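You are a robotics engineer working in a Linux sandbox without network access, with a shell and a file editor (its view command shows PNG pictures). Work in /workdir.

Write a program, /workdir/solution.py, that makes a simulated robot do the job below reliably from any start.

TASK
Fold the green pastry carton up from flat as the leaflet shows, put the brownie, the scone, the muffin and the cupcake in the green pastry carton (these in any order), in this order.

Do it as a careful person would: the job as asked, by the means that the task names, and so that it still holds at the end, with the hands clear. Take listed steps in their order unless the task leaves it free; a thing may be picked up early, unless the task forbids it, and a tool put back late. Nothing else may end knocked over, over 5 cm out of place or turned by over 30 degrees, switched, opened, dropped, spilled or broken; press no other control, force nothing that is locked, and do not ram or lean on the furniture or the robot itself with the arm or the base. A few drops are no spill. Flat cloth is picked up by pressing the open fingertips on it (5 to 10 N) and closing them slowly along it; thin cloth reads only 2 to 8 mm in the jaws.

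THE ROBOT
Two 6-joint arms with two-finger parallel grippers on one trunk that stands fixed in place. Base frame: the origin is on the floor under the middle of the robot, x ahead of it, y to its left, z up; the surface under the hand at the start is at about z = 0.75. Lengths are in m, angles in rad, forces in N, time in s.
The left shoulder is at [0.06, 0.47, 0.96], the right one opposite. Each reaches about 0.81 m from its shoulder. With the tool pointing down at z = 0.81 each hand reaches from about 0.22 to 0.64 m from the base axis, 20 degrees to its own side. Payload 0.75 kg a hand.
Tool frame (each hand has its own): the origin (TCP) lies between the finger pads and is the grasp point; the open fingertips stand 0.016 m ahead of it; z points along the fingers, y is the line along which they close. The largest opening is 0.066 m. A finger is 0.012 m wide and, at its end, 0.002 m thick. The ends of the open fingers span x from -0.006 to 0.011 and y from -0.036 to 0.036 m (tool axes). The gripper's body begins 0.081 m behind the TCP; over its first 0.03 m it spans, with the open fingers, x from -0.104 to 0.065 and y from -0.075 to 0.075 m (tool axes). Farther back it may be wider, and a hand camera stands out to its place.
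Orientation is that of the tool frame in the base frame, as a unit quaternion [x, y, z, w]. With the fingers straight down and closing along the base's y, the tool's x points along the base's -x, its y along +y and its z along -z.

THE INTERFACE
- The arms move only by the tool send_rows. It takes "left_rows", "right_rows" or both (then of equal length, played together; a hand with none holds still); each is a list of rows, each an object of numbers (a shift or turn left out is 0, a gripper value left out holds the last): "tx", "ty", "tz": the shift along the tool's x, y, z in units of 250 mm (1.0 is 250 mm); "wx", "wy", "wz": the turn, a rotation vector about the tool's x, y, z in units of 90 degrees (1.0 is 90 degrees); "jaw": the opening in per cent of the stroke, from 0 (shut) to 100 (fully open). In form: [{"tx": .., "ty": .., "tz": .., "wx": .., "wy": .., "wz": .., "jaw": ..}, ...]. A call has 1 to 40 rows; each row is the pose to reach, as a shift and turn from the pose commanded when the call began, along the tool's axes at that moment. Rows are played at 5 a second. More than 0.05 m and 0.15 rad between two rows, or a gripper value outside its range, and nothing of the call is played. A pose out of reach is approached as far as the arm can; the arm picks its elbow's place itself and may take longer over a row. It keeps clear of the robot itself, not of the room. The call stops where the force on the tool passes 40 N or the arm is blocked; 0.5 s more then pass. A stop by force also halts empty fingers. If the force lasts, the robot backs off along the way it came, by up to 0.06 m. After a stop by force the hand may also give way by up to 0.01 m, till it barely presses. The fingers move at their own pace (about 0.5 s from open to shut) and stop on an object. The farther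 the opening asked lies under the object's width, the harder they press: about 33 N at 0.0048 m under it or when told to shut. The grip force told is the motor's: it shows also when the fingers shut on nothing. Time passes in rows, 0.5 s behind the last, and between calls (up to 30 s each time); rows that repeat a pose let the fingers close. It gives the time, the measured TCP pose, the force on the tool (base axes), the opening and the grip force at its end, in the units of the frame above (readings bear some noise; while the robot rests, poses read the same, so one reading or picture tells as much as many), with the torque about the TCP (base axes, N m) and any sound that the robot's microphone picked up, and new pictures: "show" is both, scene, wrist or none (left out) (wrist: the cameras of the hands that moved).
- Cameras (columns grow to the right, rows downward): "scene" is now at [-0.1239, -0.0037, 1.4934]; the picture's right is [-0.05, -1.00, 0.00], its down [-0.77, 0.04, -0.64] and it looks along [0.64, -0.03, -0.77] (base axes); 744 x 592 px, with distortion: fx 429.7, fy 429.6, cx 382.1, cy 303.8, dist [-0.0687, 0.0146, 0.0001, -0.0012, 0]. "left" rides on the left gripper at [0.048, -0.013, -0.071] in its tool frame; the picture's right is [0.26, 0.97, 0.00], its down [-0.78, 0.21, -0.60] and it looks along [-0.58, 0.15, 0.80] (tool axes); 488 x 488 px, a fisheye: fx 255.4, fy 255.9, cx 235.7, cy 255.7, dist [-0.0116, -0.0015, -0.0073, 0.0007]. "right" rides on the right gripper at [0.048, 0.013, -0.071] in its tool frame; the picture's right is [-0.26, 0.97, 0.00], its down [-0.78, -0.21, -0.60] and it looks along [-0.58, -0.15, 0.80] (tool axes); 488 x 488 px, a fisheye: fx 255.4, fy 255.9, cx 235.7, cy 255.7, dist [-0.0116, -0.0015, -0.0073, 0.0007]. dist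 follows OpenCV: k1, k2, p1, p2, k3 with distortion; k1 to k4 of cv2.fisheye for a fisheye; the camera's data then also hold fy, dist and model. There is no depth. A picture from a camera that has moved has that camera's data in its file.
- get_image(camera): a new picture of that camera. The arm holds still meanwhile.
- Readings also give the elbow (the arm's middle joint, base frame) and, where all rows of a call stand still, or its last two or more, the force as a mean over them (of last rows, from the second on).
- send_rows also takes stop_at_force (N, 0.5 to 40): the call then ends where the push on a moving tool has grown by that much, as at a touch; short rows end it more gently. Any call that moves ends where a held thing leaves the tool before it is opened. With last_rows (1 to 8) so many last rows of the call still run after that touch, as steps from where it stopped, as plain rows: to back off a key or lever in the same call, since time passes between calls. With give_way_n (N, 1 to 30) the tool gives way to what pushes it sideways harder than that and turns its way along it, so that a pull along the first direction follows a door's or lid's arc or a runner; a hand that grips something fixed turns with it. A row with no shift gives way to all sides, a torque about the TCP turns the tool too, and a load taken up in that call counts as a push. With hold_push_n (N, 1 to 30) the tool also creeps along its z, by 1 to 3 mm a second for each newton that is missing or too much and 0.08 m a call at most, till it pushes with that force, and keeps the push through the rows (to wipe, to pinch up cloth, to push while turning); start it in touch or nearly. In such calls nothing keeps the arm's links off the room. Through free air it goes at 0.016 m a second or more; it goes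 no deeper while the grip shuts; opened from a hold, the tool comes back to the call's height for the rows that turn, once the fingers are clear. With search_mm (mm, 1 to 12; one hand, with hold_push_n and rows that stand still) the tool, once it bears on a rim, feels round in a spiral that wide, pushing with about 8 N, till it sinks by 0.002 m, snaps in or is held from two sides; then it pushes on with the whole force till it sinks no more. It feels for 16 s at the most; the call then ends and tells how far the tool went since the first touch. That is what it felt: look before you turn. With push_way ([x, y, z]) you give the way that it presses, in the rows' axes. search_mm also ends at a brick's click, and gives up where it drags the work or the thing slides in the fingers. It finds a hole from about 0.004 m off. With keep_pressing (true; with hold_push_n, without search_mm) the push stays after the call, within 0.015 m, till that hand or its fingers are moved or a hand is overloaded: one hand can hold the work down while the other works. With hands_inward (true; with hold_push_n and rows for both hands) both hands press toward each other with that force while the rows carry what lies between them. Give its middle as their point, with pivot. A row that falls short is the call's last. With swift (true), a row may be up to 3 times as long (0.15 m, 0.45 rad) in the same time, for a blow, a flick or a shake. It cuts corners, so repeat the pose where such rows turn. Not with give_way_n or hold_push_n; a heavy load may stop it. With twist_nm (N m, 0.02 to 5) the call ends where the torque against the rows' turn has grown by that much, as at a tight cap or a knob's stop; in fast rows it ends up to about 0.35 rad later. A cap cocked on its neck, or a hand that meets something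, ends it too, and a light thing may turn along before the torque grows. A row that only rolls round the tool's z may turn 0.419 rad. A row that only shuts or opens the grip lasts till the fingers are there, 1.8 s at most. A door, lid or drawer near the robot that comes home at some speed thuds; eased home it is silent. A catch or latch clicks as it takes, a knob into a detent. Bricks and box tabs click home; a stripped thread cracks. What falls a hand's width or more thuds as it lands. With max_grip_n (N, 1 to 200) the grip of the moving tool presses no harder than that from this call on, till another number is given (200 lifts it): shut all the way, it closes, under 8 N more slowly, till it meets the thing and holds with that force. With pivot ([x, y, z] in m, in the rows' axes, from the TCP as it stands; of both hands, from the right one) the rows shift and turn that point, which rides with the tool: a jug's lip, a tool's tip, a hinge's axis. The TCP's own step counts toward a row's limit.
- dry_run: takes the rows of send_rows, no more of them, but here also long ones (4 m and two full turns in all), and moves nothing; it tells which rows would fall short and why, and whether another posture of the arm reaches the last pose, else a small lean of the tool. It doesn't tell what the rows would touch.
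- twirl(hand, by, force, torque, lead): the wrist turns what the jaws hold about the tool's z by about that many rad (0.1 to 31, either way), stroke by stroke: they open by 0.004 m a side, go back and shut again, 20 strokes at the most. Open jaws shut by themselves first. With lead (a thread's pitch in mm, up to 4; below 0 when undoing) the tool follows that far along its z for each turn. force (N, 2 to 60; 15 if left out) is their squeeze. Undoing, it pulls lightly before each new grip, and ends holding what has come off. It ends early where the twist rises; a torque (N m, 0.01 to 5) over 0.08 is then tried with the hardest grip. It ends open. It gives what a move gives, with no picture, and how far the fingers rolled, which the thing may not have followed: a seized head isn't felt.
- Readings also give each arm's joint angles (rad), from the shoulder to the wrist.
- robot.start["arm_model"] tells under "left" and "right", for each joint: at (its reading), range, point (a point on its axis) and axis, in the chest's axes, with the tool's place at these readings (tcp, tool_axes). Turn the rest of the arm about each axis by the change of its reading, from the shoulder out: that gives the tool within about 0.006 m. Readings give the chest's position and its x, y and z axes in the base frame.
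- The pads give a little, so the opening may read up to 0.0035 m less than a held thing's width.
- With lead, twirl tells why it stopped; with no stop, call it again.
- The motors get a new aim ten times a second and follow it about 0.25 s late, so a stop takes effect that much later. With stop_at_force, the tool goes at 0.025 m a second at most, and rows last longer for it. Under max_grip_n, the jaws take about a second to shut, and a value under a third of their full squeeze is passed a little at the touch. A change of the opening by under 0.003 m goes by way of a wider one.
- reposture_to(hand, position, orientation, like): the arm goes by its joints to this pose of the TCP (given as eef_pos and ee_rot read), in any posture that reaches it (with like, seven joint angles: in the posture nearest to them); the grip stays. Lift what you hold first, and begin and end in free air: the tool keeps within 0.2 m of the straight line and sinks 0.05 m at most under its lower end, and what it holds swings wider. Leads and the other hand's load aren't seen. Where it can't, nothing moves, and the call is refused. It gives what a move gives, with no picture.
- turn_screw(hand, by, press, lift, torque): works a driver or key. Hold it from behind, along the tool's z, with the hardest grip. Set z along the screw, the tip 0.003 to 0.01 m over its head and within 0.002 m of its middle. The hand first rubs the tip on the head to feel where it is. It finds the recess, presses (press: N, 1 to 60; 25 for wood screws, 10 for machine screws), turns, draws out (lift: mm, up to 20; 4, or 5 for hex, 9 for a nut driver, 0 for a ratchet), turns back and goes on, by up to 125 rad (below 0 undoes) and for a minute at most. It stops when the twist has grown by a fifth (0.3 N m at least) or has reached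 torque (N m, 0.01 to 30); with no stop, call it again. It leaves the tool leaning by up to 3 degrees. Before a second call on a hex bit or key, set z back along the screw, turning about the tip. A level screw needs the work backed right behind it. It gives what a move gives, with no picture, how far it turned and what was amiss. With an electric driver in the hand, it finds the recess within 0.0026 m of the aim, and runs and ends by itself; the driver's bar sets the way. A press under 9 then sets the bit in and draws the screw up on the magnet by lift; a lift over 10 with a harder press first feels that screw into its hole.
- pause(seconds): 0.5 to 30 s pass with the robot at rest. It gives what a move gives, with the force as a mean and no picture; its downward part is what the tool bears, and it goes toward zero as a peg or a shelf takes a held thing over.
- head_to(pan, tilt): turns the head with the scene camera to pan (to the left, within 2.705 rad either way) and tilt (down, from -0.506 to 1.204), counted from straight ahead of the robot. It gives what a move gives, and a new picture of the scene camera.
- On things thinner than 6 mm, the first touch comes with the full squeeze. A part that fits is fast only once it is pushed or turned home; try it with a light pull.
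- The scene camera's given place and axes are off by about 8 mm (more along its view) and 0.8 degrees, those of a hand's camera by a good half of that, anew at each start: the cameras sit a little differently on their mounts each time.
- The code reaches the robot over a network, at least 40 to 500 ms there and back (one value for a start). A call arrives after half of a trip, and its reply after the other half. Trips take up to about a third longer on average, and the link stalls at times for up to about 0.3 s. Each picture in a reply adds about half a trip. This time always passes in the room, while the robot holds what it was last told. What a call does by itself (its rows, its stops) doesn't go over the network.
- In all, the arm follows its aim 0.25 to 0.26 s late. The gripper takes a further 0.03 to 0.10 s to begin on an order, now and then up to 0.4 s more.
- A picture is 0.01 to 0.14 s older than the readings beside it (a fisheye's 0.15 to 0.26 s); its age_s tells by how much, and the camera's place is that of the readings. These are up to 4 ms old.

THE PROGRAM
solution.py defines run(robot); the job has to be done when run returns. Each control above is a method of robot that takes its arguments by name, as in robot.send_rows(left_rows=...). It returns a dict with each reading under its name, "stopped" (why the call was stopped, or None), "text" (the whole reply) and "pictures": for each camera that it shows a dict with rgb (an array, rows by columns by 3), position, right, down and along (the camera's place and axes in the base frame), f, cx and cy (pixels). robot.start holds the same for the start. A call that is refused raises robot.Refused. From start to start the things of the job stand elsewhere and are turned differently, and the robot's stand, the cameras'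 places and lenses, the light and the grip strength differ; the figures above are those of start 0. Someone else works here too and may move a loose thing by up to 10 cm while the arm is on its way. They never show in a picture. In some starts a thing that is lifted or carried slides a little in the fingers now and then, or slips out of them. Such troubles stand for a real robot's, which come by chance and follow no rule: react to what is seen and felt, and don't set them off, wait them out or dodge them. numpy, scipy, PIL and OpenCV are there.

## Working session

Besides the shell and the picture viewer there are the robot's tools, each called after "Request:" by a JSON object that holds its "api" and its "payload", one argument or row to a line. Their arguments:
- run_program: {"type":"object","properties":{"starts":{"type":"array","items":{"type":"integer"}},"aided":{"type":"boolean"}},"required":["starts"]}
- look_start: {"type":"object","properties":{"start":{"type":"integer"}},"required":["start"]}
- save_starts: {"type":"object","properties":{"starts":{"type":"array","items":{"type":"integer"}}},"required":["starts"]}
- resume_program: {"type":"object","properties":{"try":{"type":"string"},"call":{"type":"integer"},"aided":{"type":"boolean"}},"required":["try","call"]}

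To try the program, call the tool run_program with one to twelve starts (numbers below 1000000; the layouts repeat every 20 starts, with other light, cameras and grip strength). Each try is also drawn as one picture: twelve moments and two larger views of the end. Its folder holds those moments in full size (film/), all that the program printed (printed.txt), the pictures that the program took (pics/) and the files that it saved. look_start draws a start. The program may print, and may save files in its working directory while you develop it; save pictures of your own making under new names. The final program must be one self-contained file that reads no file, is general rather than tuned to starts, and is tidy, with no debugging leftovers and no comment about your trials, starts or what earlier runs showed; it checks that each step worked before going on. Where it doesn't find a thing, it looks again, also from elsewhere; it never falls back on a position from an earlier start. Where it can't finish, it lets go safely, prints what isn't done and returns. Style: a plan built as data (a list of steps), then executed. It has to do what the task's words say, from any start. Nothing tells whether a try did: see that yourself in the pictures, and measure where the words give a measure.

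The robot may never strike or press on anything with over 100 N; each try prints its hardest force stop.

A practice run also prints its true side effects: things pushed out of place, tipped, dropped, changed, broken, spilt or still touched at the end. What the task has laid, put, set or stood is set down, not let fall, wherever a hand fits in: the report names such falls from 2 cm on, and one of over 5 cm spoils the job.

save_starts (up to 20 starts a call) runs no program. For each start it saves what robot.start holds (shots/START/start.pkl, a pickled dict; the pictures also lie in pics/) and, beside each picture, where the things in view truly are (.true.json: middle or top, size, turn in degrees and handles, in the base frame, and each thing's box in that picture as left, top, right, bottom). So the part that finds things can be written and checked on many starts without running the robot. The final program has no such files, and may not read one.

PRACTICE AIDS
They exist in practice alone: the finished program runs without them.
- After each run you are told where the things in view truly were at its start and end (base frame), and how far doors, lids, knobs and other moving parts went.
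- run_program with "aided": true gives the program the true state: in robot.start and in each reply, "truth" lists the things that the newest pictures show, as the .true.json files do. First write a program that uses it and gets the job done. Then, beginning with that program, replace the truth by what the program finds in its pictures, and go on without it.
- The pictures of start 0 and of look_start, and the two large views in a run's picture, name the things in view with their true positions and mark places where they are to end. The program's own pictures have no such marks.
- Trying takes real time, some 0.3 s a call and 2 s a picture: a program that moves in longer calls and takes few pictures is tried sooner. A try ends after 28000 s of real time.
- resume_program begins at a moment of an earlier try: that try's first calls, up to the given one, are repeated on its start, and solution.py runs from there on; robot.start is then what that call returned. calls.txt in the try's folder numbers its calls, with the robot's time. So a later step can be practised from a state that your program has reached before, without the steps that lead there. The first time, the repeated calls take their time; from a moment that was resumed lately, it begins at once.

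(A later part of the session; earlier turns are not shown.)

```bash
cd /workdir; cat src/c_carton.py src/f_strokes.py
```

```text
# ------------------------------------------------------------ carton model
# Carton frame: u toward the back wall, v toward the left end, z up from the table.

CARD = 1.5
WALL_HINGE, EAR_HINGE, OUTER_HINGE = 61.0, 98.5, 100.8
WALL, OUTER, TOP, INNER = 42.2, 42.2, 4.6, 40.7
BACK, FRONT, LEFT, RIGHT = 1, -1, 1, -1

# A panel's outline runs counter-clockwise, as (along its hinge, away from it).
# Each side of it is a fold, a plain edge, or a cut edge that shows the card's tan flutes.
Panel = namedtuple("Panel", "parent origin along out outline sides")


def trapezium(root, tip, length):
    return [(-root, 0), (root, 0), (tip, length), (-tip, length)]


def carton_panels():
    panels = {}
    for su in (BACK, FRONT):
        panels["wall", su] = Panel(None, vec(su * WALL_HINGE, 0, CARD / 2), -su * EY, su * EX,
                                   trapezium(EAR_HINGE, EAR_HINGE, WALL), "ffcf")
        for sv in (LEFT, RIGHT):
            way = -su * sv
            outline = [(-way * h, s) for h, s in ((2.2, 0), (41, 0), (38, 33.5), (24.5, 57), (7, 57), (2.2, 53))]
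            panels["ear", su, sv] = Panel(
                ("wall", su), vec(way * EAR_HINGE, 0, 0), -way * EY, way * EX,
                outline if way < 0 else [outline[1], outline[0]] + outline[:1:-1], "fccccc")
    for sv in (LEFT, RIGHT):
        panels["outer", sv] = Panel(None, vec(0, sv * OUTER_HINGE, CARD / 2), sv * EX, sv * EY,
                                    trapezium(61.7, 61.7, OUTER), "fpfp")
        panels["top", sv] = Panel(("outer", sv), vec(0, OUTER, 0), EX, EY, trapezium(59, 59, TOP), "fpfp")
        panels["inner", sv] = Panel(("top", sv), vec(0, TOP, 0), EX, EY, trapezium(59, 56, INNER), "fpcp")
    return panels


PANELS = carton_panels()
HINGE = {name: index for index, name in enumerate(PANELS)}
SLOTS = [[(su * a, sv * b) for a, b in ((19.5, 94.1), (19.5, 98.2), (45.2, 98.2), (45.2, 94.1))][::su * sv]
         for su in (1, -1) for sv in (1, -1)]


def panel_poses(angles):
    """Origin and axes (along, out, inner side) of each panel, for an array of sets of hinge angles."""
    angles = np.atleast_2d(angles) * DEG
    poses = {None: (np.zeros((len(angles), 3)), np.broadcast_to(np.eye(3), (len(angles), 3, 3)))}
    for (name, panel), angle in zip(PANELS.items(), angles.T):
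        origin, axes = poses[panel.parent]
        c, s = np.cos(angle)[:, None], np.sin(angle)[:, None]
        own = np.stack([panel.along + 0 * c, c * panel.out + s * UP, c * UP - s * panel.out], -1)
        poses[name] = origin + axes @ panel.origin, axes @ own
    return poses



def panel_corners(angles):
    """The corners of all panels at one set of hinge angles."""
    poses = panel_poses(angles)
    return np.concatenate([poses[name][0] + np.array(panel.outline) @ poses[name][1][0, :, :2].T
                           for name, panel in PANELS.items()])

# ---------------------------------------------------------- folding strokes
# One finger (A) stands on the card and holds it down while the other (B) moves the flap.

FULL_GRIP, SAFE = 200, 88


def tool_yaw(azimuth):
    """Turn of the tool, out of the two that close along an azimuth, that suits the left wrist."""
    return wrap(azimuth - 90 + 50, 180) - 50


def straddle(anchor, azimuth, yaw, width, roll, gap=None, push=0.0, share=0.0, pitch=0.0):
    """Finger A at the anchor, B a width away along the azimuth and raised by the roll.

    The push bears on A, or by share on a point toward B. The pitch leans the hand about the line between them."""
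    tilt = turn(np.cross(heading(azimuth), UP), roll) @ turn(heading(azimuth), pitch)
    span = tilt @ heading(azimuth) * width
    return Way(anchor + span / 2, tilt @ turn(UP, yaw) @ DOWN, width if gap is None else gap, push,
               anchor + span * share)


def small_steps(keys, sizes):
    """Rows along a polyline of keys, none longer than the given sizes in the first columns."""
    keys = np.array(keys, float)
    lengths = (np.abs(np.diff(keys[:, :len(sizes)], axis=0)) / sizes).max(1)
    along = np.concatenate([[0], np.cumsum(np.maximum(lengths, 1e-3))])
    stops = np.linspace(0, along[-1], max(1, int(along[-1])) + 1)[1:]
    return np.stack([np.interp(stops, along, column) for column in keys.T], 1)


def jaws_later(ways):
    """The jaws are quicker than the arm, so they are told each opening one row later."""
    return [way._replace(gap=before.gap) for way, before in zip(ways[1:] + ways[-1:], ways)]


def touch_width(gap, length, angle, roll):
    """Opening at which B touches a flap that stands at an angle, with A a gap behind its hinge."""
    x, z = gap + length * cos(angle), length * sin(angle)
    width = x * cos(roll) + z * sin(roll) - 0.105 * max(z * cos(roll) - x * sin(roll), 0)
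    if angle > 84 + roll:
        width = max(width, (gap * sin(angle) + CARD / 2) / sin(angle - roll))
    return width


class Stroke:
    """A run of moves of one hand in the carton's frame. Its envelope is the ways that need the most room."""

    def perform(self, arm, carton):
        """Returns whether the stroke ran to its end."""
        self.arm, self.carton = arm, carton
        try:
            self.run()
        except Halt:
            self.let_go()
            return False
        return True

    def play(self, ways, **options):
        self.arm.follow(self.carton, ways, **options)

    def approach(self, way):
        """Comes down to a way from above."""
        high = way.place + UP * max(8, SAFE - way.place[2])
        self.arm.hurry(self.carton, way._replace(place=high), grip=FULL_GRIP)
        self.arm.move(self.carton, way.place, step=15, hold=1)

    def leave(self, ways):
        """Plays the last ways and then rises straight up."""
        last = ways[-1]
        heights = np.linspace(last.place[2], SAFE, 2 + int(max(0, SAFE - last.place[2]) / 18))[1:]
        rise = [Way(vec(*last.place[:2], z), last.axes, last.gap) for z in heights if z > last.place[2]]
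        self.play(ways + rise, grip=FULL_GRIP)

    def let_go(self):
        """After a stop: opens away from the lower finger, then rises."""
        (finger, across), width = self.arm.lower_finger(self.carton), self.arm.width
        axes = self.arm.pose(self.carton)[1]
        for steps in (((1, 5), (2, 12), (3, 20), (5, 28)), ((10, 28), (22, 28)), ((45, 28), (68, 28), (SAFE, 28))):
            gaps = [(lift, min(STROKE, width + wider)) for lift, wider in steps]
            try:
                self.play([Way(finger + across * gap / 2 + UP * lift, axes, gap) for lift, gap in gaps], grip=FULL_GRIP)
            except Halt:
                continue


@dataclass
class Lever(Stroke):
    """Raises a flap: pinches its edge against the anchor, rolls the hand, then closes to overfold it."""

    hinge: tuple
    azimuth: float
    gap: float
    length: float
    angle: float
    roll_to: float
    fold_to: float = None
    end_roll: float = None
    push: float = 16
    grip: float = 6
    spare: float = 4
    hover: float = 48
    chunk: float = 14
    pitch: float = 0

    def way(self, roll, width, gap=None, push=0.0, share=0.0, lift=0.0):
        pitch = self.pitch * max(roll, 0) / self.roll_to
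        anchor = vec(*self.hinge, 0.5 + 2 * sin(max(roll, 0)) + 4 * sin(abs(pitch)) + lift)
        anchor -= heading(self.azimuth) * self.gap
        return straddle(anchor, self.azimuth, tool_yaw(self.azimuth), width, roll, gap, push, share, pitch)

    def width_at(self, angle, roll):
        return touch_width(self.gap, self.length, angle, roll)

    def opening(self):
        return min(STROKE - 0.5, self.gap + max(0, self.length * cos(self.angle)) + self.spare + 5 * (self.angle > 80))

    def envelope(self):
        width = 35 if self.fold_to else self.width_at(self.roll_to + 8, self.roll_to)
        return [self.way(0, self.opening()), self.way(0, self.opening(), lift=SAFE),
                self.way(0.75 * self.roll_to, width + 8), self.way(self.roll_to, width)]

    def ease(self):
        self.push = max(11, self.push - 0.7 * max(0, np.linalg.norm(self.arm.force) - 26))

    def run(self):
        angle, width = self.angle, self.opening()
        roll, share = (-1.5, 0.5) if angle < 3 else (3, 0)
        self.approach(self.way(roll, width, lift=self.hover))
        landing = [self.way(roll, width, lift=z) for z in np.linspace(self.hover, 0.5, 2 + int(self.hover / 9))[1:]]
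        landing += [self.way(roll, width, None, self.push * k, share) for k in (0.3, 0.7, 1, 1)]
        slides, jaw = True, width
        if angle < 40:
            roll, angle, jaw, slides = self.ratchet(landing, angle, roll)
            width = self.arm.width
        else:
            self.play(landing)
            self.arm.touches(self.carton, 1.3)
        keys = [(roll, width, 0.7 * self.push)]
        if self.fold_to and slides:
            keys, angle = self.overfold(roll, width, jaw, angle), self.fold_to
        self.release(keys, angle)

    def ratchet(self, landing, angle, roll):
        """Pinches the flap's edge and rolls. Returns roll, flap angle, opening asked, and whether B can slide on."""
        flat = angle < 3
        depth = 1 if flat else self.length * sin(angle - roll) - self.gap * sin(roll)

        def angle_at(r):
            return r + math.asin(np.clip((depth + self.gap * sin(r)) / self.length, -1, 1)) / DEG

        width = self.width_at(angle, roll) - 1.5
        jaw = width - 5.5
        ways = [self.way(roll, width + 2, jaw, self.push, 0.5 * flat)] * 4
        if flat:
            ways += [self.way(roll, width + 1, jaw, self.push, share) for share in (0.33, 0.17)]
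            ways += [self.way(roll + (7 - roll) * (k / 3) ** 1.5, width, jaw, self.push) for k in range(4)]
            roll = 7
        self.play(landing + ways, grip=self.grip)
        self.arm.touches(self.carton, 1.3)
        held = not flat or self.arm.width > jaw + 2
        while held and roll < self.roll_to and not (self.fold_to and angle_at(roll) - roll > 52):
            self.ease()
            rolls = np.linspace(roll, min(self.roll_to, roll + self.chunk), 4)
            widths = np.array([self.width_at(angle_at(r), r) for r in rolls])
            widths += self.arm.width - widths[0]
            if widths[-1] - 5 < jaw:
                jaw = min(jaw - 3.5, widths[-1] - 6)
            try:
                self.play([self.way(r, w, jaw, self.push + r / 10) for r, w in zip(rolls[1:], widths[1:])],
                          grip=4 if angle_at(roll) - roll > 17 else self.grip)
            except Halt as halt:
                if "left the tool" not in str(halt):
                    raise
                self.play([self.way(rolls[-1], widths[-1], jaw, self.push)] * 2)
            roll, held = rolls[-1], self.arm.width > self.arm.jaw * STROKE / 100 + 1.5
        angle = angle_at(roll)
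        slides = angle - roll > (47 if held else 30)
        if slides:
            angle = max(angle, min(a for a in range(20, 120) if self.width_at(a, roll) < self.arm.width or a == 119))
        return roll, angle, jaw, slides

    def overfold(self, roll, width, jaw, angle):
        """Closes B onto the flap's back. Returns the keys of the way back."""
        keys, first_roll = [(roll, width, 0, 0)], roll
        long_arm = self.gap > self.length
        for a in np.linspace(angle, self.fold_to, 25)[1:]:
            roll = min(first_roll + (a - angle) * 0.9, self.roll_to, max(first_roll, a - 42))
            if self.end_roll:
                roll = min(roll, np.interp(a, (90, 130), (self.roll_to, self.end_roll)))
            if long_arm:
                roll = min(roll, atan2(30 * sin(a) + CARD, self.gap + 30 * cos(a)))
            width = min(width, self.width_at(a, roll))
            keys.append((roll, width, np.interp(a, (145, 160), (0, 5)) * long_arm, 0.6 * max(0, -cos(a))))
        rows = small_steps(keys, (5, 3.4))
        before = self.way(*keys[0][:2], jaw)
        for part in np.array_split(rows, max(2, len(rows) // 4)):
            self.ease()
            ways = [self.way(r, w, min(jaw, w - 1), self.push - less, share) for r, w, less, share in part]
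            self.play(jaws_later([before] + ways), grip=FULL_GRIP)
            before = ways[-1]
        width = self.arm.width
        return [(roll, width, 7)] + [
            (r, w, 6) for r, w, _, _ in keys[::-1] if w > width + 2 and r >= min(roll, 20)]

    def release(self, keys, angle):
        need = self.gap + self.length * max(0, cos(0.48 * (angle - 12))) + 5
        roll = max(4, min(keys[-1][0], 15, math.acos(min(1, need / STROKE)) / DEG))
        width = min(STROKE, max(need / cos(roll), keys[-1][1] + 4))
        middle = [key for key in keys[1:] if key[1] < width - 8] or [(keys[0][0], min(width, keys[0][1] + 10), 8)]
        rows = [keys[0], *small_steps(keys[:1] + middle + [(roll, width, 7)], (6, 4.5))]
        ways = jaws_later([self.way(r, w, None, push) for r, w, push in rows])
        self.leave(ways + [self.way(roll, width, None, 3), self.way(roll, width, lift=3)])


class EarSweep(Stroke):
    """Swings B round the anchor, from outside an ear to well past its folded place."""

    # (inward from the long wall, outward from the ear's hinge)
    ANCHOR = (12, -37)
    PATH = ((-37, 3), (-24, 14), (-11, 21), (2, 22), (14, 18), (22, 8), (25, -4), (22, -14), (18, -20), (15, -23))
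    ROLL, PUSH = 10, 16

    def __init__(self, su, sv):
        self.anchor, *path = [vec(su * (WALL_HINGE - n), sv * (EAR_HINGE + out), 0.5)
                              for n, out in (self.ANCHOR, *self.PATH)]
        spans = np.array(path) - self.anchor
        azimuths = np.unwrap(np.arctan2(spans[:, 1], spans[:, 0])) / DEG
        self.keys = list(zip(azimuths, np.linalg.norm(spans, axis=1) / cos(self.ROLL)))
        middle = (azimuths[0] + azimuths[-1]) / 2
        self.twist = tool_yaw(middle) - middle

    def way(self, azimuth, width, push=0.0, lift=0.0):
        return straddle(self.anchor + UP * lift, azimuth, azimuth + self.twist, width, self.ROLL, None, push)

    def envelope(self):
        return [self.way(*key) for key in self.keys] + [self.way(*self.keys[0], lift=SAFE)]

    def run(self):
        first = self.keys[0]
        self.approach(self.way(*first, lift=50))
        sweep = [self.way(*key, self.PUSH) for key in small_steps(self.keys, (6, 3.4))]
        self.play([self.way(*first, lift=z) for z in (39, 27, 15, 5, 0.5)]
                  + [self.way(*first, self.PUSH * k) for k in (0.5, 1, 1)] + sweep[:len(sweep) // 2])
        self.play(sweep[len(sweep) // 2:] + sweep[-1:], grip=8)
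        back = [self.way(*key, 9) for key in small_steps(self.keys[:3:-1], (8, 5))]
        self.leave(back + [self.way(*self.keys[4], 3), self.way(*self.keys[4], lift=2.5)])


@dataclass
class Drag(Stroke):
    """Slides the flat blank with both fingertips pressed on its floor."""

    target: Frame

    def way(self, place, push=0.0):
        return straddle(place - 30 * EY, 90, 0, 60, 0, None, push, 0.5)

    def envelope(self):
        return [self.way(UP)]

    def run(self):
        shift = self.carton.from_base(self.target.origin) * 1.25
        shift *= min(1, 80 / (np.linalg.norm(shift) + 1))
        start = vec(np.clip(275 - self.carton.x, -shift[0] / 8, 38), 0, 1)
        end = start + shift
        self.approach(self.way(start + 8 * UP))
        slide = [self.way(start + shift * k, 12) for k in np.linspace(0, 1, 2 + int(np.linalg.norm(shift) / 7))]
        self.leave([self.way(start + 3 * UP), self.way(start, 6)] + slide
                   + [slide[-1], self.way(end, 6), self.way(end + 3 * UP)])


@dataclass
class Carry(Stroke):
    """Clamps a long wall, which also stands it upright, and slides the carton to a target frame."""

    target: Frame
    su: int
    angle: float

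    def envelope(self):
        lean = max(0, WALL * cos(self.angle))
        return [Way(vec(self.su * (WALL_HINGE + lean / 2), 0, z), turn(UP, -90) @ DOWN, 24 + lean) for z in (24, SAFE)]

    def run(self):
        aside, axes, wide = self.envelope()[0][:3]
        clamp = vec(self.su * WALL_HINGE, 0, 24)
        self.approach(Way(aside + 28 * UP, axes, wide))
        ways = [Way(aside + UP * z, axes, wide) for z in (18, 8, 0)]
        ways += [Way(aside + (clamp - aside) * k, axes, wide * (1 - k)) for k in (0.3, 0.6, 1, 1, 1)]
        shift, yaw = self.carton.from_base(self.target.origin), wrap(self.target.yaw - self.carton.yaw)
        for k in np.linspace(0, 1, 2 + int(max(np.linalg.norm(shift) / 12, abs(yaw) / 4))):
            ways.append(Way(turn(UP, yaw * k) @ clamp + shift * k + 0.5 * UP, turn(UP, yaw * k) @ axes, 0))
        self.play(ways + ways[-1:], grip=FULL_GRIP)
        self.leave([ways[-1]._replace(gap=gap) for gap in (12, 26, 26)])


@dataclass
class RollOver(Stroke):
    """Rolls a creased end wall over the ears and pushes its tabs home.

    Points are (along the wall, outward from its hinge, up), and mark the fingertips' outer corners."""

    sv: int
    outer: float
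    crease: float

    SPAN, B_ALONG, A_RADIUS, CORNER = 56, -18, 33, 4.75
    KNEE = OUTER + TOP

    def way(self, a, b, pitch=0.0, push=0.0, share=1.0, spare=0.0):
        a, b = (vec(p[0], self.sv * (OUTER_HINGE + p[1]), p[2]) for p in (a, b))
        width = np.linalg.norm(b - a)
        level = np.cross(b - a, UP) * self.sv
        level /= np.linalg.norm(level)
        upward = np.cross(level, b - a) * self.sv / width
        edge, back = level * cos(pitch) + upward * sin(pitch), upward * cos(pitch) - level * sin(pitch)
        inset = edge * self.CORNER
        return Way((a + b) / 2 - inset, np.array([-edge, np.cross(back, edge), -back]).T, max(0, width + spare), push,
                   a + (b - a) * share - inset)

    def span(self, out, up):
        """From A to B, where B stands farther out and higher by so much."""
        return vec(-math.sqrt(max(0, self.SPAN ** 2 - out ** 2 - up ** 2)), out, up)

    def on_inner_wall(self, outer, slope):
        """Where A touches the inner wall, given the outer wall's angle and the inner wall's downward slope."""
        out = self.KNEE * cos(outer + 1) - self.A_RADIUS * cos(slope) - CARD / 2 * sin(slope)
        up = self.KNEE * sin(outer + 1) - self.A_RADIUS * sin(slope) + CARD / 2 * (1 + cos(slope))
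        return vec(self.B_ALONG - self.span(35, 14)[0], out, up)

    def envelope(self):
        a = self.on_inner_wall(self.outer, self.outer + self.crease - 180) + vec(0, 6, 8)
        low = self.on_inner_wall(83, 45)
        return [self.way(a, a + self.span(35, 12)), self.way(low, low + self.span(27, 21), 19),
                self.way(low, low + self.span(56, 0)), self.way(low - 10 * UP, low + self.span(56, 0) - 10 * UP)]

    def run(self):
        self.arm.heard = ""
        self.clamp_home(self.swing(self.press_top(self.hook(self.outer, self.crease))))

    def hook(self, outer, crease):
        """A bears on the inner wall and so levers the outer wall upright. Returns where B then is."""
        slope = outer + crease - 180
        a = self.on_inner_wall(outer, slope) + vec(0, 6, 8)
        self.approach(self.way(a, a + self.span(35, 12)))
        ways = []
        for k in np.linspace(0, 1, 7):
            a = self.on_inner_wall(outer + 2 * k, slope * (1 - k) - 4 * k) + EY * 4 * (1 - k)
            ways.append(self.way(a, a + self.span(35, 12 + 2 * k), 0, k, 0))
        ways += ways[-1:] * 2
        for angle, slope in ((65, 2), (72, 9), (78, 16), (83, 24)):
            a = self.on_inner_wall(max(angle, outer), slope) - EY * 8 * min(1, (angle - 58) / 22)
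            ways += [self.way(a, a + self.span(35, 14), 3, 3, 0)] * 3
        self.play(ways + ways[-1:])
        return a + self.span(35, 14)

    def press_top(self, b):
        """B presses on the knee until the narrow top folds. Returns where A then is."""
        ways = [self.way(b - UP - self.span(35, 14), b - UP, 3, push) for push in (5, 8, 8, 8)]
        for out, up, pitch, push, inward, down in ((32, 18, 5, 13, 0, 1), (29, 21, 9, 15, 1, 2),
                                                   (27, 21, 14, 15, 2, 3.5), (27, 21, 19, 15, 3, 4.5)):
            tip = b - vec(0, inward, down)
            ways += [self.way(tip - self.span(out, up), tip, pitch, push)] * 3
        self.play(ways + ways[-1:])
        return tip - self.span(out, up)

    def swing(self, a):
        """While A keeps the inner wall down, B lifts off and swings round behind the outer wall."""
        ways = [self.way(a, a + self.span(out, up), pitch, push) for out, up, pitch, push in (
            (27, 23, 16, 8), (27, 26, 12, 3), (28, 29, 8, 0), (28, 29, 8, 0), (34, 29, 5, 0), (40, 28, 2, 0),
            (46, 24, 0, 0), (50, 18, 0, 0), (53, 12, 0, 0), (55.3, 6, 0, 0), (56, 0, 0, 0), (56, 0, 0, 0))]
        self.play(ways + [self.way(a, a + EY * width, 0, 1, 0.3) for width in (50, 44, 38, 38)])
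        return a[0]

    def clamp_home(self, along):
        """Squeezes both walls together, strokes the inner one down and lets go."""
        def clamp(out, up, b_out=CARD / 2, push=0.0, spare=0.0):
            return self.way((along, out, up), (along, b_out, up), 0, push, 0.3, spare)

        shut = -TOP - CARD / 2
        self.play([clamp(shut - 30 * cos(slope), 45 - 30 * sin(slope), b_out, 2)
                   for slope, b_out in ((48, 3), (57, 1.5), (64, 1), (70, 0.75), (70, 0.75))])
        self.play([clamp(shut - 29 * cos(slope), 45 - 29 * sin(slope), push=2, spare=-12)
                   for slope in (76, 82, 88, 90, 90, 90, 90, 90)]
                  + [clamp(shut, up, push=push, spare=-6) for up, push in ((15, 4), (14, 6), (13, 8), (13, 8))], grip=3)
        for grip, keys in ((9, [(13, 8)] * 4 + [(12, 14)] * 3 + [(11, 18)] * 3 + [(9, 20)] * 3), (FULL_GRIP, [(10, 12)] * 4)):
            if "click" not in self.arm.heard:
                self.play([clamp(shut, up, push=push, spare=-6) for up, push in keys], grip=grip)
        for roll in (3, 6, 9):
            if "click" not in self.arm.heard:
                self.play([self.way((along, shut, 10 - roll * 0.105), (along, CARD / 2, 10), 0, 15, 0, -9)] * 2)
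        self.leave([clamp(shut, 11, spare=-6)] + [clamp(shut - 0.7 * k, 11 + 0.3 * k, CARD / 2 + 0.3 * k)
                                                  for k in (4, 12, 24, 36, 50, 50)])
```

```bash
cd /workdir; cat src/g_job.py src/dev.py; cat x3.py src/x3.py 2>/dev/null
```

```text
# ------------------------------------------------------------------ the job

BASE = Frame()
PARKED = {side: Way(vec(330, 520 * sign, 300 if side == "left" else 260), DOWN) for side, sign in SIDE.items()}
CAMERA_SEAT, CAMERA_LOOK = vec(45, -13, -87), vec(-0.32, 0.08, 0.89)
# Turn of the tool, direction and size of its lean, and the camera's distance.
CALIBRATION_VIEWS = ((0, 0, 0, 230), (0, 0, -20, 210), (-60, 90, 25, 220), (-120, 0, 0, 210), (-90, 0, 25, 200),
                     (-90, 90, -25, 210), (-155, 0, 0, 220), (0, 90, 20, 190), (60, 0, -10, 210), (0, 0, 0, 180))


class Unfinished(Exception):
    """A step of the plan cannot be done."""


class Job:
    """The robot, and what it knows of the table and the carton."""

    def __init__(self, robot):
        self.robot = robot
        self.arms = {side: Arm(robot, side) for side in SIDE}
        self.arm = self.arms["left"]
        self.carton, self.angles, self.room = None, dict.fromkeys(PANELS, 0.0), None
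        self.viewed, self.latched = None, set()

    def park(self, side):
        self.arms[side].reposture(BASE, PARKED[side])

    def find_flat(self):
        """The blank in a picture of the scene camera, with the arms out of the way."""
        for side in ("right", "left"):
            self.park(side)
        for pan, tilt in ((0.0, 0.7), (0.35, 0.8), (-0.2, 0.9)):
            picture = self.robot.head_to(pan=pan, tilt=tilt)["pictures"]["scene"]
            view, cues = View(picture), Cues(picture)
            blank, score = find_blank(view, cues, Frame(380, 200), (160, 240), range(-60, 61, 3))
            if score > 0.55:
                return view, cues, blank
        raise Unfinished("the flat carton is not to be seen")

    def calibrate_left(self):
        """Looks at the flat blank from many sides, which tells where the fingertips truly are."""
        arm, sightings = self.arm, []
        for yaw, azimuth, lean, distance in CALIBRATION_VIEWS:
            axes = turn(np.cross(heading(azimuth), UP), lean) @ turn(UP, yaw) @ DOWN
            place = -axes @ (CAMERA_LOOK / np.linalg.norm(CAMERA_LOOK) * distance + CAMERA_SEAT)
            frame = Frame(self.carton.x, self.carton.y)
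            way = self.room.fit_in(frame, Way(vec(*place[:2], max(place[2], 104)), axes, STROKE))
            try:
                arm.hurry(frame, way, hold=2, show="wrist")
            except Halt:
                continue
            picture = arm.reply["pictures"]["left"]
            cues, view = Cues(picture, "left"), arm.view(picture, arm.joints)
            for reach, turns in ((60, 12), (140, 36)):
                blank, score = find_blank(view, cues, self.carton, (reach, reach), range(-turns, turns + 1, 3))
                placed, fitted = place_camera(view, cues, blank)
                if fitted > 0.5:
                    sightings.append(Sighting(picture, arm.joints, blank.from_base(placed.place), blank.axes.T @ placed.axes))
                    self.carton = calibrate(arm, sightings, blank)[0]
                    break
        if len(sightings) < 5:
            raise Unfinished("the hand's camera does not see the flat carton well")

    def look(self, su, sv):
        """Looks down on one side of the carton and brings what is known of it up to date."""
        if self.viewed == (su, sv):
            return
        facing = {(BACK, 0): -180, (FRONT, 0): 0, (0, LEFT): -90, (0, RIGHT): 90}[su, sv]
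        for share in (1, 0.9, 0.8, 0.7, 0.5):
            axes = turn(UP, facing * share) @ DOWN
            way = self.room.fit_in(self.carton, Way(vec(85 * su, 130 * sv, 200) - axes @ CAMERA_SEAT, axes, STROKE))
            joints = self.arm.joints_for(self.carton, way)
            if joints is not None and -0.6 < joints[5] * np.sign(-facing) < 2.8:
                break
        self.arm.hurry(self.carton, way, hold=2, show="wrist", grip=FULL_GRIP)
        self.measure(self.arm.reply["pictures"]["left"], su, sv)
        self.viewed = su, sv

    def card(self):
        return [panel_corners(list(self.angles.values()))]

    def slack(self, stroke, frame=None):
        return self.room.slack(frame or self.carton, stroke.envelope(), (0, 0))[0]

    def perform(self, stroke):
        self.viewed = None
        return stroke.perform(self.arm, self.carton)

    def make_room(self, strokes, insist):
        """Returns the stroke that has the most room, or slides the carton to where one has and returns None."""
        strokes = strokes + [replace(stroke, pitch=pitch) for stroke in strokes for pitch in (14, -14)
                             if isinstance(stroke, Lever) and stroke.roll_to > 25]
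        best = max(strokes, key=lambda stroke: min(self.slack(stroke), 25) - 0.9 * abs(getattr(stroke, "pitch", 0)))
        walls = [su for su in (FRONT, BACK) if self.angles["wall", su] > 50]
        on_table = self.carton.x - 80 > self.room.back - Room.DEPTH
        if self.slack(best) > (-8 if insist else 2) and (insist or on_table and (not walls or abs(self.carton.yaw) < 12)):
            return best
        frame = Frame(self.carton.x, self.carton.y, 0 if walls else self.carton.yaw)
        options = [self.room.best_shift(frame, stroke.envelope(), 30, self.card()) for stroke in strokes]
        shift, slack = max(options, key=lambda option: min(option[1], 12) - 0.05 * np.linalg.norm(option[0]))
        if np.linalg.norm(shift) < 6 and abs(frame.yaw - self.carton.yaw) < 4:
            return best
        self.slide(Frame(frame.x + shift[0], frame.y + shift[1], frame.yaw))
        return None

    def slide(self, target):
        """Moves the carton by a wall that stands, or else by its floor."""
        carries = [Carry(target, su, self.angles["wall", su]) for su in (FRONT, BACK) if self.angles["wall", su] > 50]
        carries = [(min(self.slack(carry), self.slack(carry, target), 10), carry) for carry in carries]
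        slack, stroke = max(carries, key=lambda pair: pair[0], default=(-100, None))
        if slack < -8:
            target = Frame(target.x, target.y, self.carton.yaw)
            stroke = Drag(target)
        if self.perform(stroke):
            self.carton = target


# ------------------------------------------------------------------- steps

NAMES = {(BACK, 0): "back", (FRONT, 0): "front", (0, LEFT): "left", (0, RIGHT): "right"}


class Survey:
    text = "find the flat carton"

    def carry_out(self, job):
        view, cues, seen = job.find_flat()
        job.carton, job.room = seen, find_room(view, cues, seen)
        job.calibrate_left()
        if np.linalg.norm(job.carton.origin - seen.origin) > 35:
            view, cues, seen = job.find_flat()
        room, (dx, dy, _) = find_room(view, cues, seen), job.carton.origin - seen.origin
        way = Way(vec(0, 0, 50), DOWN)
        read = chain("left", job.arm.joints_for(job.carton, way))
        job.room = Room(room.back + dx, room.left + dy, room.right + dy, job.carton.x - (read[0] + read[1] @ TIP)[0])


class Fold:
    """Looks, and strokes again, until a flap stands as it should."""

    tries = 10

    def carry_out(self, job):
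        slides = tries = 0
        while True:
            job.look(*self.side)
            if self.done(job.angles, job, tries):
                return
            if tries == self.tries or slides > 4:
                raise Unfinished("the flap does not stay up")
            stroke = job.make_room(self.strokes(job.angles, tries), insist=slides > 2)
            if stroke is None:
                slides += 1
            else:
                self.perform(job, stroke)
                slides, tries = 0, tries + 1

    def perform(self, job, stroke):
        job.perform(stroke)


class RaiseWall(Fold):
    """A flat wall is first lifted by one of its ears, whose crease is the weaker."""

    tries = 14

    def __init__(self, su):
        self.su, self.side, self.text = su, (su, 0), f"raise the {NAMES[su, 0]} wall"

    def done(self, angles, job, tries):
        return angles["wall", self.su] > 84

    def strokes(self, angles, tries):
        su, azimuth, wall = self.su, 90 - 90 * self.su, angles["wall", self.su]
        if wall >= 12:
            gap = min(45, 62 - WALL * cos(wall))
            fold_to = np.interp(gap, (20, 30, 35, 40, 43), (122, 140, 150, 156, 162)) + 0.3 * max(0, wall - 74)
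            return [Lever((su * WALL_HINGE, 0), azimuth, gap, WALL, wall, 34, fold_to, push=17, spare=3.5, chunk=11)]
        ears = {sv: angles["ear", su, sv] for sv in (LEFT, RIGHT)}
        if max(ears.values()) < 12:
            return [Lever((su * 77, sv * EAR_HINGE), 90 * sv, 5, 57, max(ear, 0) * (wall < 3), 40, grip=5, chunk=18,
                          hover=30) for sv, ear in ears.items()]
        return [Lever((su * WALL_HINGE, sv * (EAR_HINGE + 23 * cos(ear))), azimuth, 21, math.hypot(39, 21 * sin(ear)),
                      atan2(21 * sin(ear), 39) + wall, 35, push=18, hover=35, chunk=18)
                for sv, ear in ears.items() if ear >= 12]


class FoldEar(Fold):
    tries = 4

    def __init__(self, su, sv):
        self.su, self.sv, self.side = su, sv, (0, sv)
        self.text = f"fold in the {NAMES[0, sv]} {NAMES[su, 0]} ear"

    def done(self, angles, job, tries):
        return angles["ear", self.su, self.sv] > (68 if tries < 3 else 60)

    def strokes(self, angles, tries):
        return [EarSweep(self.su, self.sv)]


def crease_of(angles, sv):
    return angles["top", sv] + angles["inner", sv]


class CreaseInner(Fold):
    def __init__(self, sv):
        self.sv, self.side, self.text = sv, (0, sv), f"crease the {NAMES[0, sv]} inner wall"

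    def done(self, angles, job, tries):
        return crease_of(angles, self.sv) > (68 if tries < 5 else 60)

    def strokes(self, angles, tries):
        sv, crease = self.sv, crease_of(angles, self.sv)
        hinge = (0, sv * (OUTER_HINGE + OUTER + TOP))
        if crease < 12:
            return [Lever(hinge, 90 * sv, 21, INNER, crease, 36, grip=5, chunk=16, hover=45)]
        return [Lever(hinge, 90 * sv, min(32, 61 - 42 * cos(crease)), 42, crease, 28 if crease < 40 else 17, 152, 17,
                      grip=5, spare=6)]


class RaiseOuter(Fold):
    def __init__(self, sv):
        self.sv, self.side, self.text = sv, (0, sv), f"raise the {NAMES[0, sv]} end wall"

    def done(self, angles, job, tries):
        return angles["outer", self.sv] > (54 if tries < 5 else 48)

    def strokes(self, angles, tries):
        sv, outer = self.sv, angles["outer", self.sv]
        hinge, length = (0, sv * OUTER_HINGE), 47.3
        if outer < 10:
            return [Lever(hinge, 90 * sv, 7, length, outer, 36, grip=7, spare=11, hover=60)]
        gap = min(30, 61 - length * cos(outer))
        return [Lever(hinge, 90 * sv, gap, length, outer, 34, 103 + 0.3 * (gap - 15), grip=7, hover=60, chunk=11)]


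class StandWall(Fold):
    """Folding an ear leaves its wall leaning outward, and the ear too far from the middle."""

    tries = 3

    def __init__(self, su, sv):
        self.su, self.side, self.text = su, (0, sv), f"stand the {NAMES[su, 0]} wall upright"

    def done(self, angles, job, tries):
        return angles["wall", self.su] > (85 if tries < 2 else 78)

    def strokes(self, angles, tries):
        su = self.su
        return [Lever((su * WALL_HINGE, 0), 90 - 90 * su, 22, WALL, angles["wall", su], 6, 91 + 8 * tries, push=11, spare=8)]


class RollEnd(Fold):
    tries = 2

    def __init__(self, sv):
        self.sv, self.side, self.text = sv, (0, sv), f"roll the {NAMES[0, sv]} end over and lock it"

    def done(self, angles, job, tries):
        return self.sv in job.latched and crease_of(angles, self.sv) > 165

    def strokes(self, angles, tries):
        return [RollOver(self.sv, angles["outer", self.sv], crease_of(angles, self.sv))]

    def perform(self, job, stroke):
        job.perform(stroke)
        if "click" in job.arm.heard:
            job.latched.add(self.sv)


PLAN = [
    Survey(),
    RaiseWall(BACK), RaiseWall(FRONT),
    FoldEar(BACK, LEFT), FoldEar(FRONT, LEFT), FoldEar(BACK, RIGHT), FoldEar(FRONT, RIGHT),
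    CreaseInner(RIGHT), RaiseOuter(RIGHT), StandWall(BACK, RIGHT), StandWall(FRONT, RIGHT), RollEnd(RIGHT),
    CreaseInner(LEFT), RaiseOuter(LEFT), StandWall(BACK, LEFT), StandWall(FRONT, LEFT), RollEnd(LEFT),
]


# ---- development aids
import builtins, pickle, time, traceback, os
np.set_printoptions(suppress=True, linewidth=200, precision=1)
LOG = open('log.txt', 'w'); FINE = open('fine.txt', 'w')
def log(*a): builtins.print(*a, file=LOG, flush=True); fine(*a)
def fine(*a): builtins.print(*a, file=FINE, flush=True)
def things(r): return {x['name'].replace('green pastry ', ''): x for x in (r.get('truth') or [])}
def true_name(key):
    fb = {1: 'back', -1: 'front'}; lr = {1: 'left', -1: 'right'}
    if key[0] == 'wall': return 'carton %s wall' % fb[key[1]]
    if key[0] == 'ear': return 'carton %s %s ear' % (lr[key[2]], fb[key[1]])
    return 'carton %s %s' % (lr[key[1]], {'outer': 'outer wall', 'top': 'wall top', 'inner': 'inner wall'}[key[0]])
def true_frame(T):
    c = T.get('carton')
    if c is None: return None
    P, Q = [vec(0, 0)], [np.array(c['centre'][:2]) * 1e3]; yaws = [wrap(c['yaw'] + 90, 180)]
    for key, p in ((('wall', 1), (61, 0)), (('wall', -1), (-61, 0)), (('outer', 1), (0, 100.8)), (('outer', -1), (0, -100.8))):
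        t = T.get(true_name(key))
        if t: P.append(vec(*p)); Q.append(np.array(t['pivot'][:2]) * 1e3); yaws.append(wrap(atan2(t['axis'][1], t['axis'][0]) + 90 * (key[0] == 'wall'), 180))
    P, Q = np.array(P), np.array(Q)
    f = least_squares(lambda x: np.r_[((P @ turn(UP, x[2])[:2, :2].T + x[:2] - Q) / 0.3).ravel(), (np.array(yaws[:2]) - x[2]) / 0.3], [*Q[0], yaws[0]])
    return Frame(*f.x)
def show_angles(a):
    g = lambda *k: '/'.join('?' if a.get(x) is None else '%.0f' % a[x] for x in k)
    return 'W %s L e%s o%s R e%s o%s' % (g(('wall', 1), ('wall', -1)), *[s for sv in (1, -1) for s in (g(('ear', 1, sv), ('ear', -1, sv)), g(('outer', sv), ('top', sv), ('inner', sv)))])
class Spy:
    """wraps the robot: counts calls, logs"""
    def __init__(s, robot):
        s.robot = robot; s.start = robot.start; s.Refused = robot.Refused; s.calls = 0; s.last = robot.start; s.truth = things(robot.start); s.fresh = s.truth; s.t0 = time.time(); s.job = None; s.map = None
    def angles(s, T=None):
        T = s.fresh if T is None else T
        return {k: T[true_name(k)]['now'] for k in PANELS if true_name(k) in T}
    def frame(s):
        f = true_frame(s.fresh)
        if f is None or s.map is None: return f
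        t0, c0 = s.map
        return Frame(*c0.to_base(t0.from_base(f.origin))[:2], f.yaw + c0.yaw - t0.yaw)
    def __getattr__(s, name):
        def call(**k):
            s.calls += 1
            try: r = getattr(s.robot, name)(**k)
            except s.Refused as e: log('REFUSED', name, str(e)[:300]); raise
            if 'time_s' in r: s.last = r
            s.fresh = things(r); s.truth.update(s.fresh)
            extra = [l for l in r['text'].split('\n') if not (l.startswith(('left_', 'right_', 'time_s', 'chest', 'head', 'truth', 'stops so far')) or 'joints allow' in l)]
            if extra: (log if 'heard' in str(extra) or 'reach' in str(extra) else fine)('  TEXT #%d' % s.calls, [e[:160] for e in extra])
            j = s.job
            side = 'right' if 'right_rows' in k else 'left'
            if j and j.carton and name == 'send_rows':
                arm = j.arms[side]; old = arm.reply; arm.reply = r
                p, R = arm.pose(j.carton); w = arm.width; f = s.frame()
                d = '' if f is None else 'c%.0f,%.0f,%.0f' % (*j.carton.from_base(f.origin)[:2], f.yaw - j.carton.yaw)
                fine('   #%d n%d t%.0f' % (s.calls, len(k[side + '_rows']), r['time_s']), p - R[:, 1] * w / 2, p + R[:, 1] * w / 2, 'w%.1f g%.0f F%s' % (w, r[side + '_gripper_force'], ','.join('%.0f' % x for x in arm.force)), show_angles(s.angles()), d)
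                arm.reply = old
            return r
        return call
def brief(stroke):
    if isinstance(stroke, Lever): return 'Lever(%.0f,%.0f az%.0f gap%.0f a%.0f r%.0f f%s p%.0f)' % (*stroke.hinge, stroke.azimuth, stroke.gap, stroke.angle, stroke.roll_to, stroke.fold_to and round(stroke.fold_to), stroke.pitch)
    if hasattr(stroke, 'target'): return '%s(%.0f,%.0f,%.0f %s)' % (type(stroke).__name__, stroke.target.x, stroke.target.y, stroke.target.yaw, getattr(stroke, 'su', ''))
    return type(stroke).__name__
_perform = Job.perform
def perform(job, stroke):
    log(' #%d t%.0f' % (job.robot.calls, job.robot.last['time_s']), brief(stroke), 'slack %.0f' % job.slack(stroke))
    job.last_stroke = brief(stroke)
    return _perform(job, stroke)
_init = Halt.__init__
def halt_init(self, *a): _init(self, *a); log('  HALT', str(a[0])[:60])
Halt.__init__ = halt_init
Job.perform = perform
def save_state(job, tag, **more):
    spy = job.robot
    state = dict(calls=spy.calls, carton=(job.carton.x, job.carton.y, job.carton.yaw), angles=dict(job.angles), room=(job.room.back, job.room.left, job.room.right, job.room.near), latched=set(job.latched),
                 arms={k: {n: getattr(a, n) for n in ('offsets', 'tip', 'mount', 'bias', 'drift', 'aim', 'jaw', 'command')} for k, a in job.arms.items()},
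                 map=spy.map and [(f.x, f.y, f.yaw) for f in spy.map], truth=spy.fresh, known=dict(spy.truth), stroke=getattr(job, 'last_stroke', None), **more)
    pickle.dump(state, open('%s_%04d.pkl' % (tag, spy.calls), 'wb'))
def aided_measure(job, picture, su, sv):
    spy = job.robot; before = dict(carton=(job.carton.x, job.carton.y, job.carton.yaw), angles=dict(job.angles))
    f = spy.frame()
    if f is not None: job.carton = f
    job.angles.update(spy.angles())
    log('    at %.0f,%.0f,%.0f' % (job.carton.x, job.carton.y, job.carton.yaw), show_angles(spy.angles()), 'tip%.1f' % job.arm.tip[2])
    save_state(job, 'look', picture=picture, joints=job.arm.joints, side=(su, sv), before=before)
def dev_run(robot, steps, job=None):
    spy = job.robot if job else Spy(robot)
    job = spy.job = job or Job(spy)
    for step in steps:
        log('==', step.text, '#%d t%.0f real %.0f' % (spy.calls, spy.last['time_s'], time.time() - spy.t0))
        try: step.carry_out(job)
        except (Unfinished, Halt) as e: log('FAILED', repr(e)); break
        except Exception: log(traceback.format_exc()); break
        if isinstance(step, Survey):
            f = true_frame(spy.fresh)
            if f: spy.map = (f, job.carton)
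            log('  cal', job.arm.offsets / DEG, job.arm.mount[:3], 'carton %.1f %.1f %.1f' % (job.carton.x, job.carton.y, job.carton.yaw), f and 'true %.1f %.1f %.1f' % (f.x, f.y, f.yaw), 'room %.0f %.0f %.0f %.0f' % (job.room.back, job.room.left, job.room.right, job.room.near))
    log('end #%d t%.0f real %.0f' % (spy.calls, spy.last['time_s'], time.time() - spy.t0))
Job.measure = aided_measure
def run(robot): dev_run(robot, PLAN)
```

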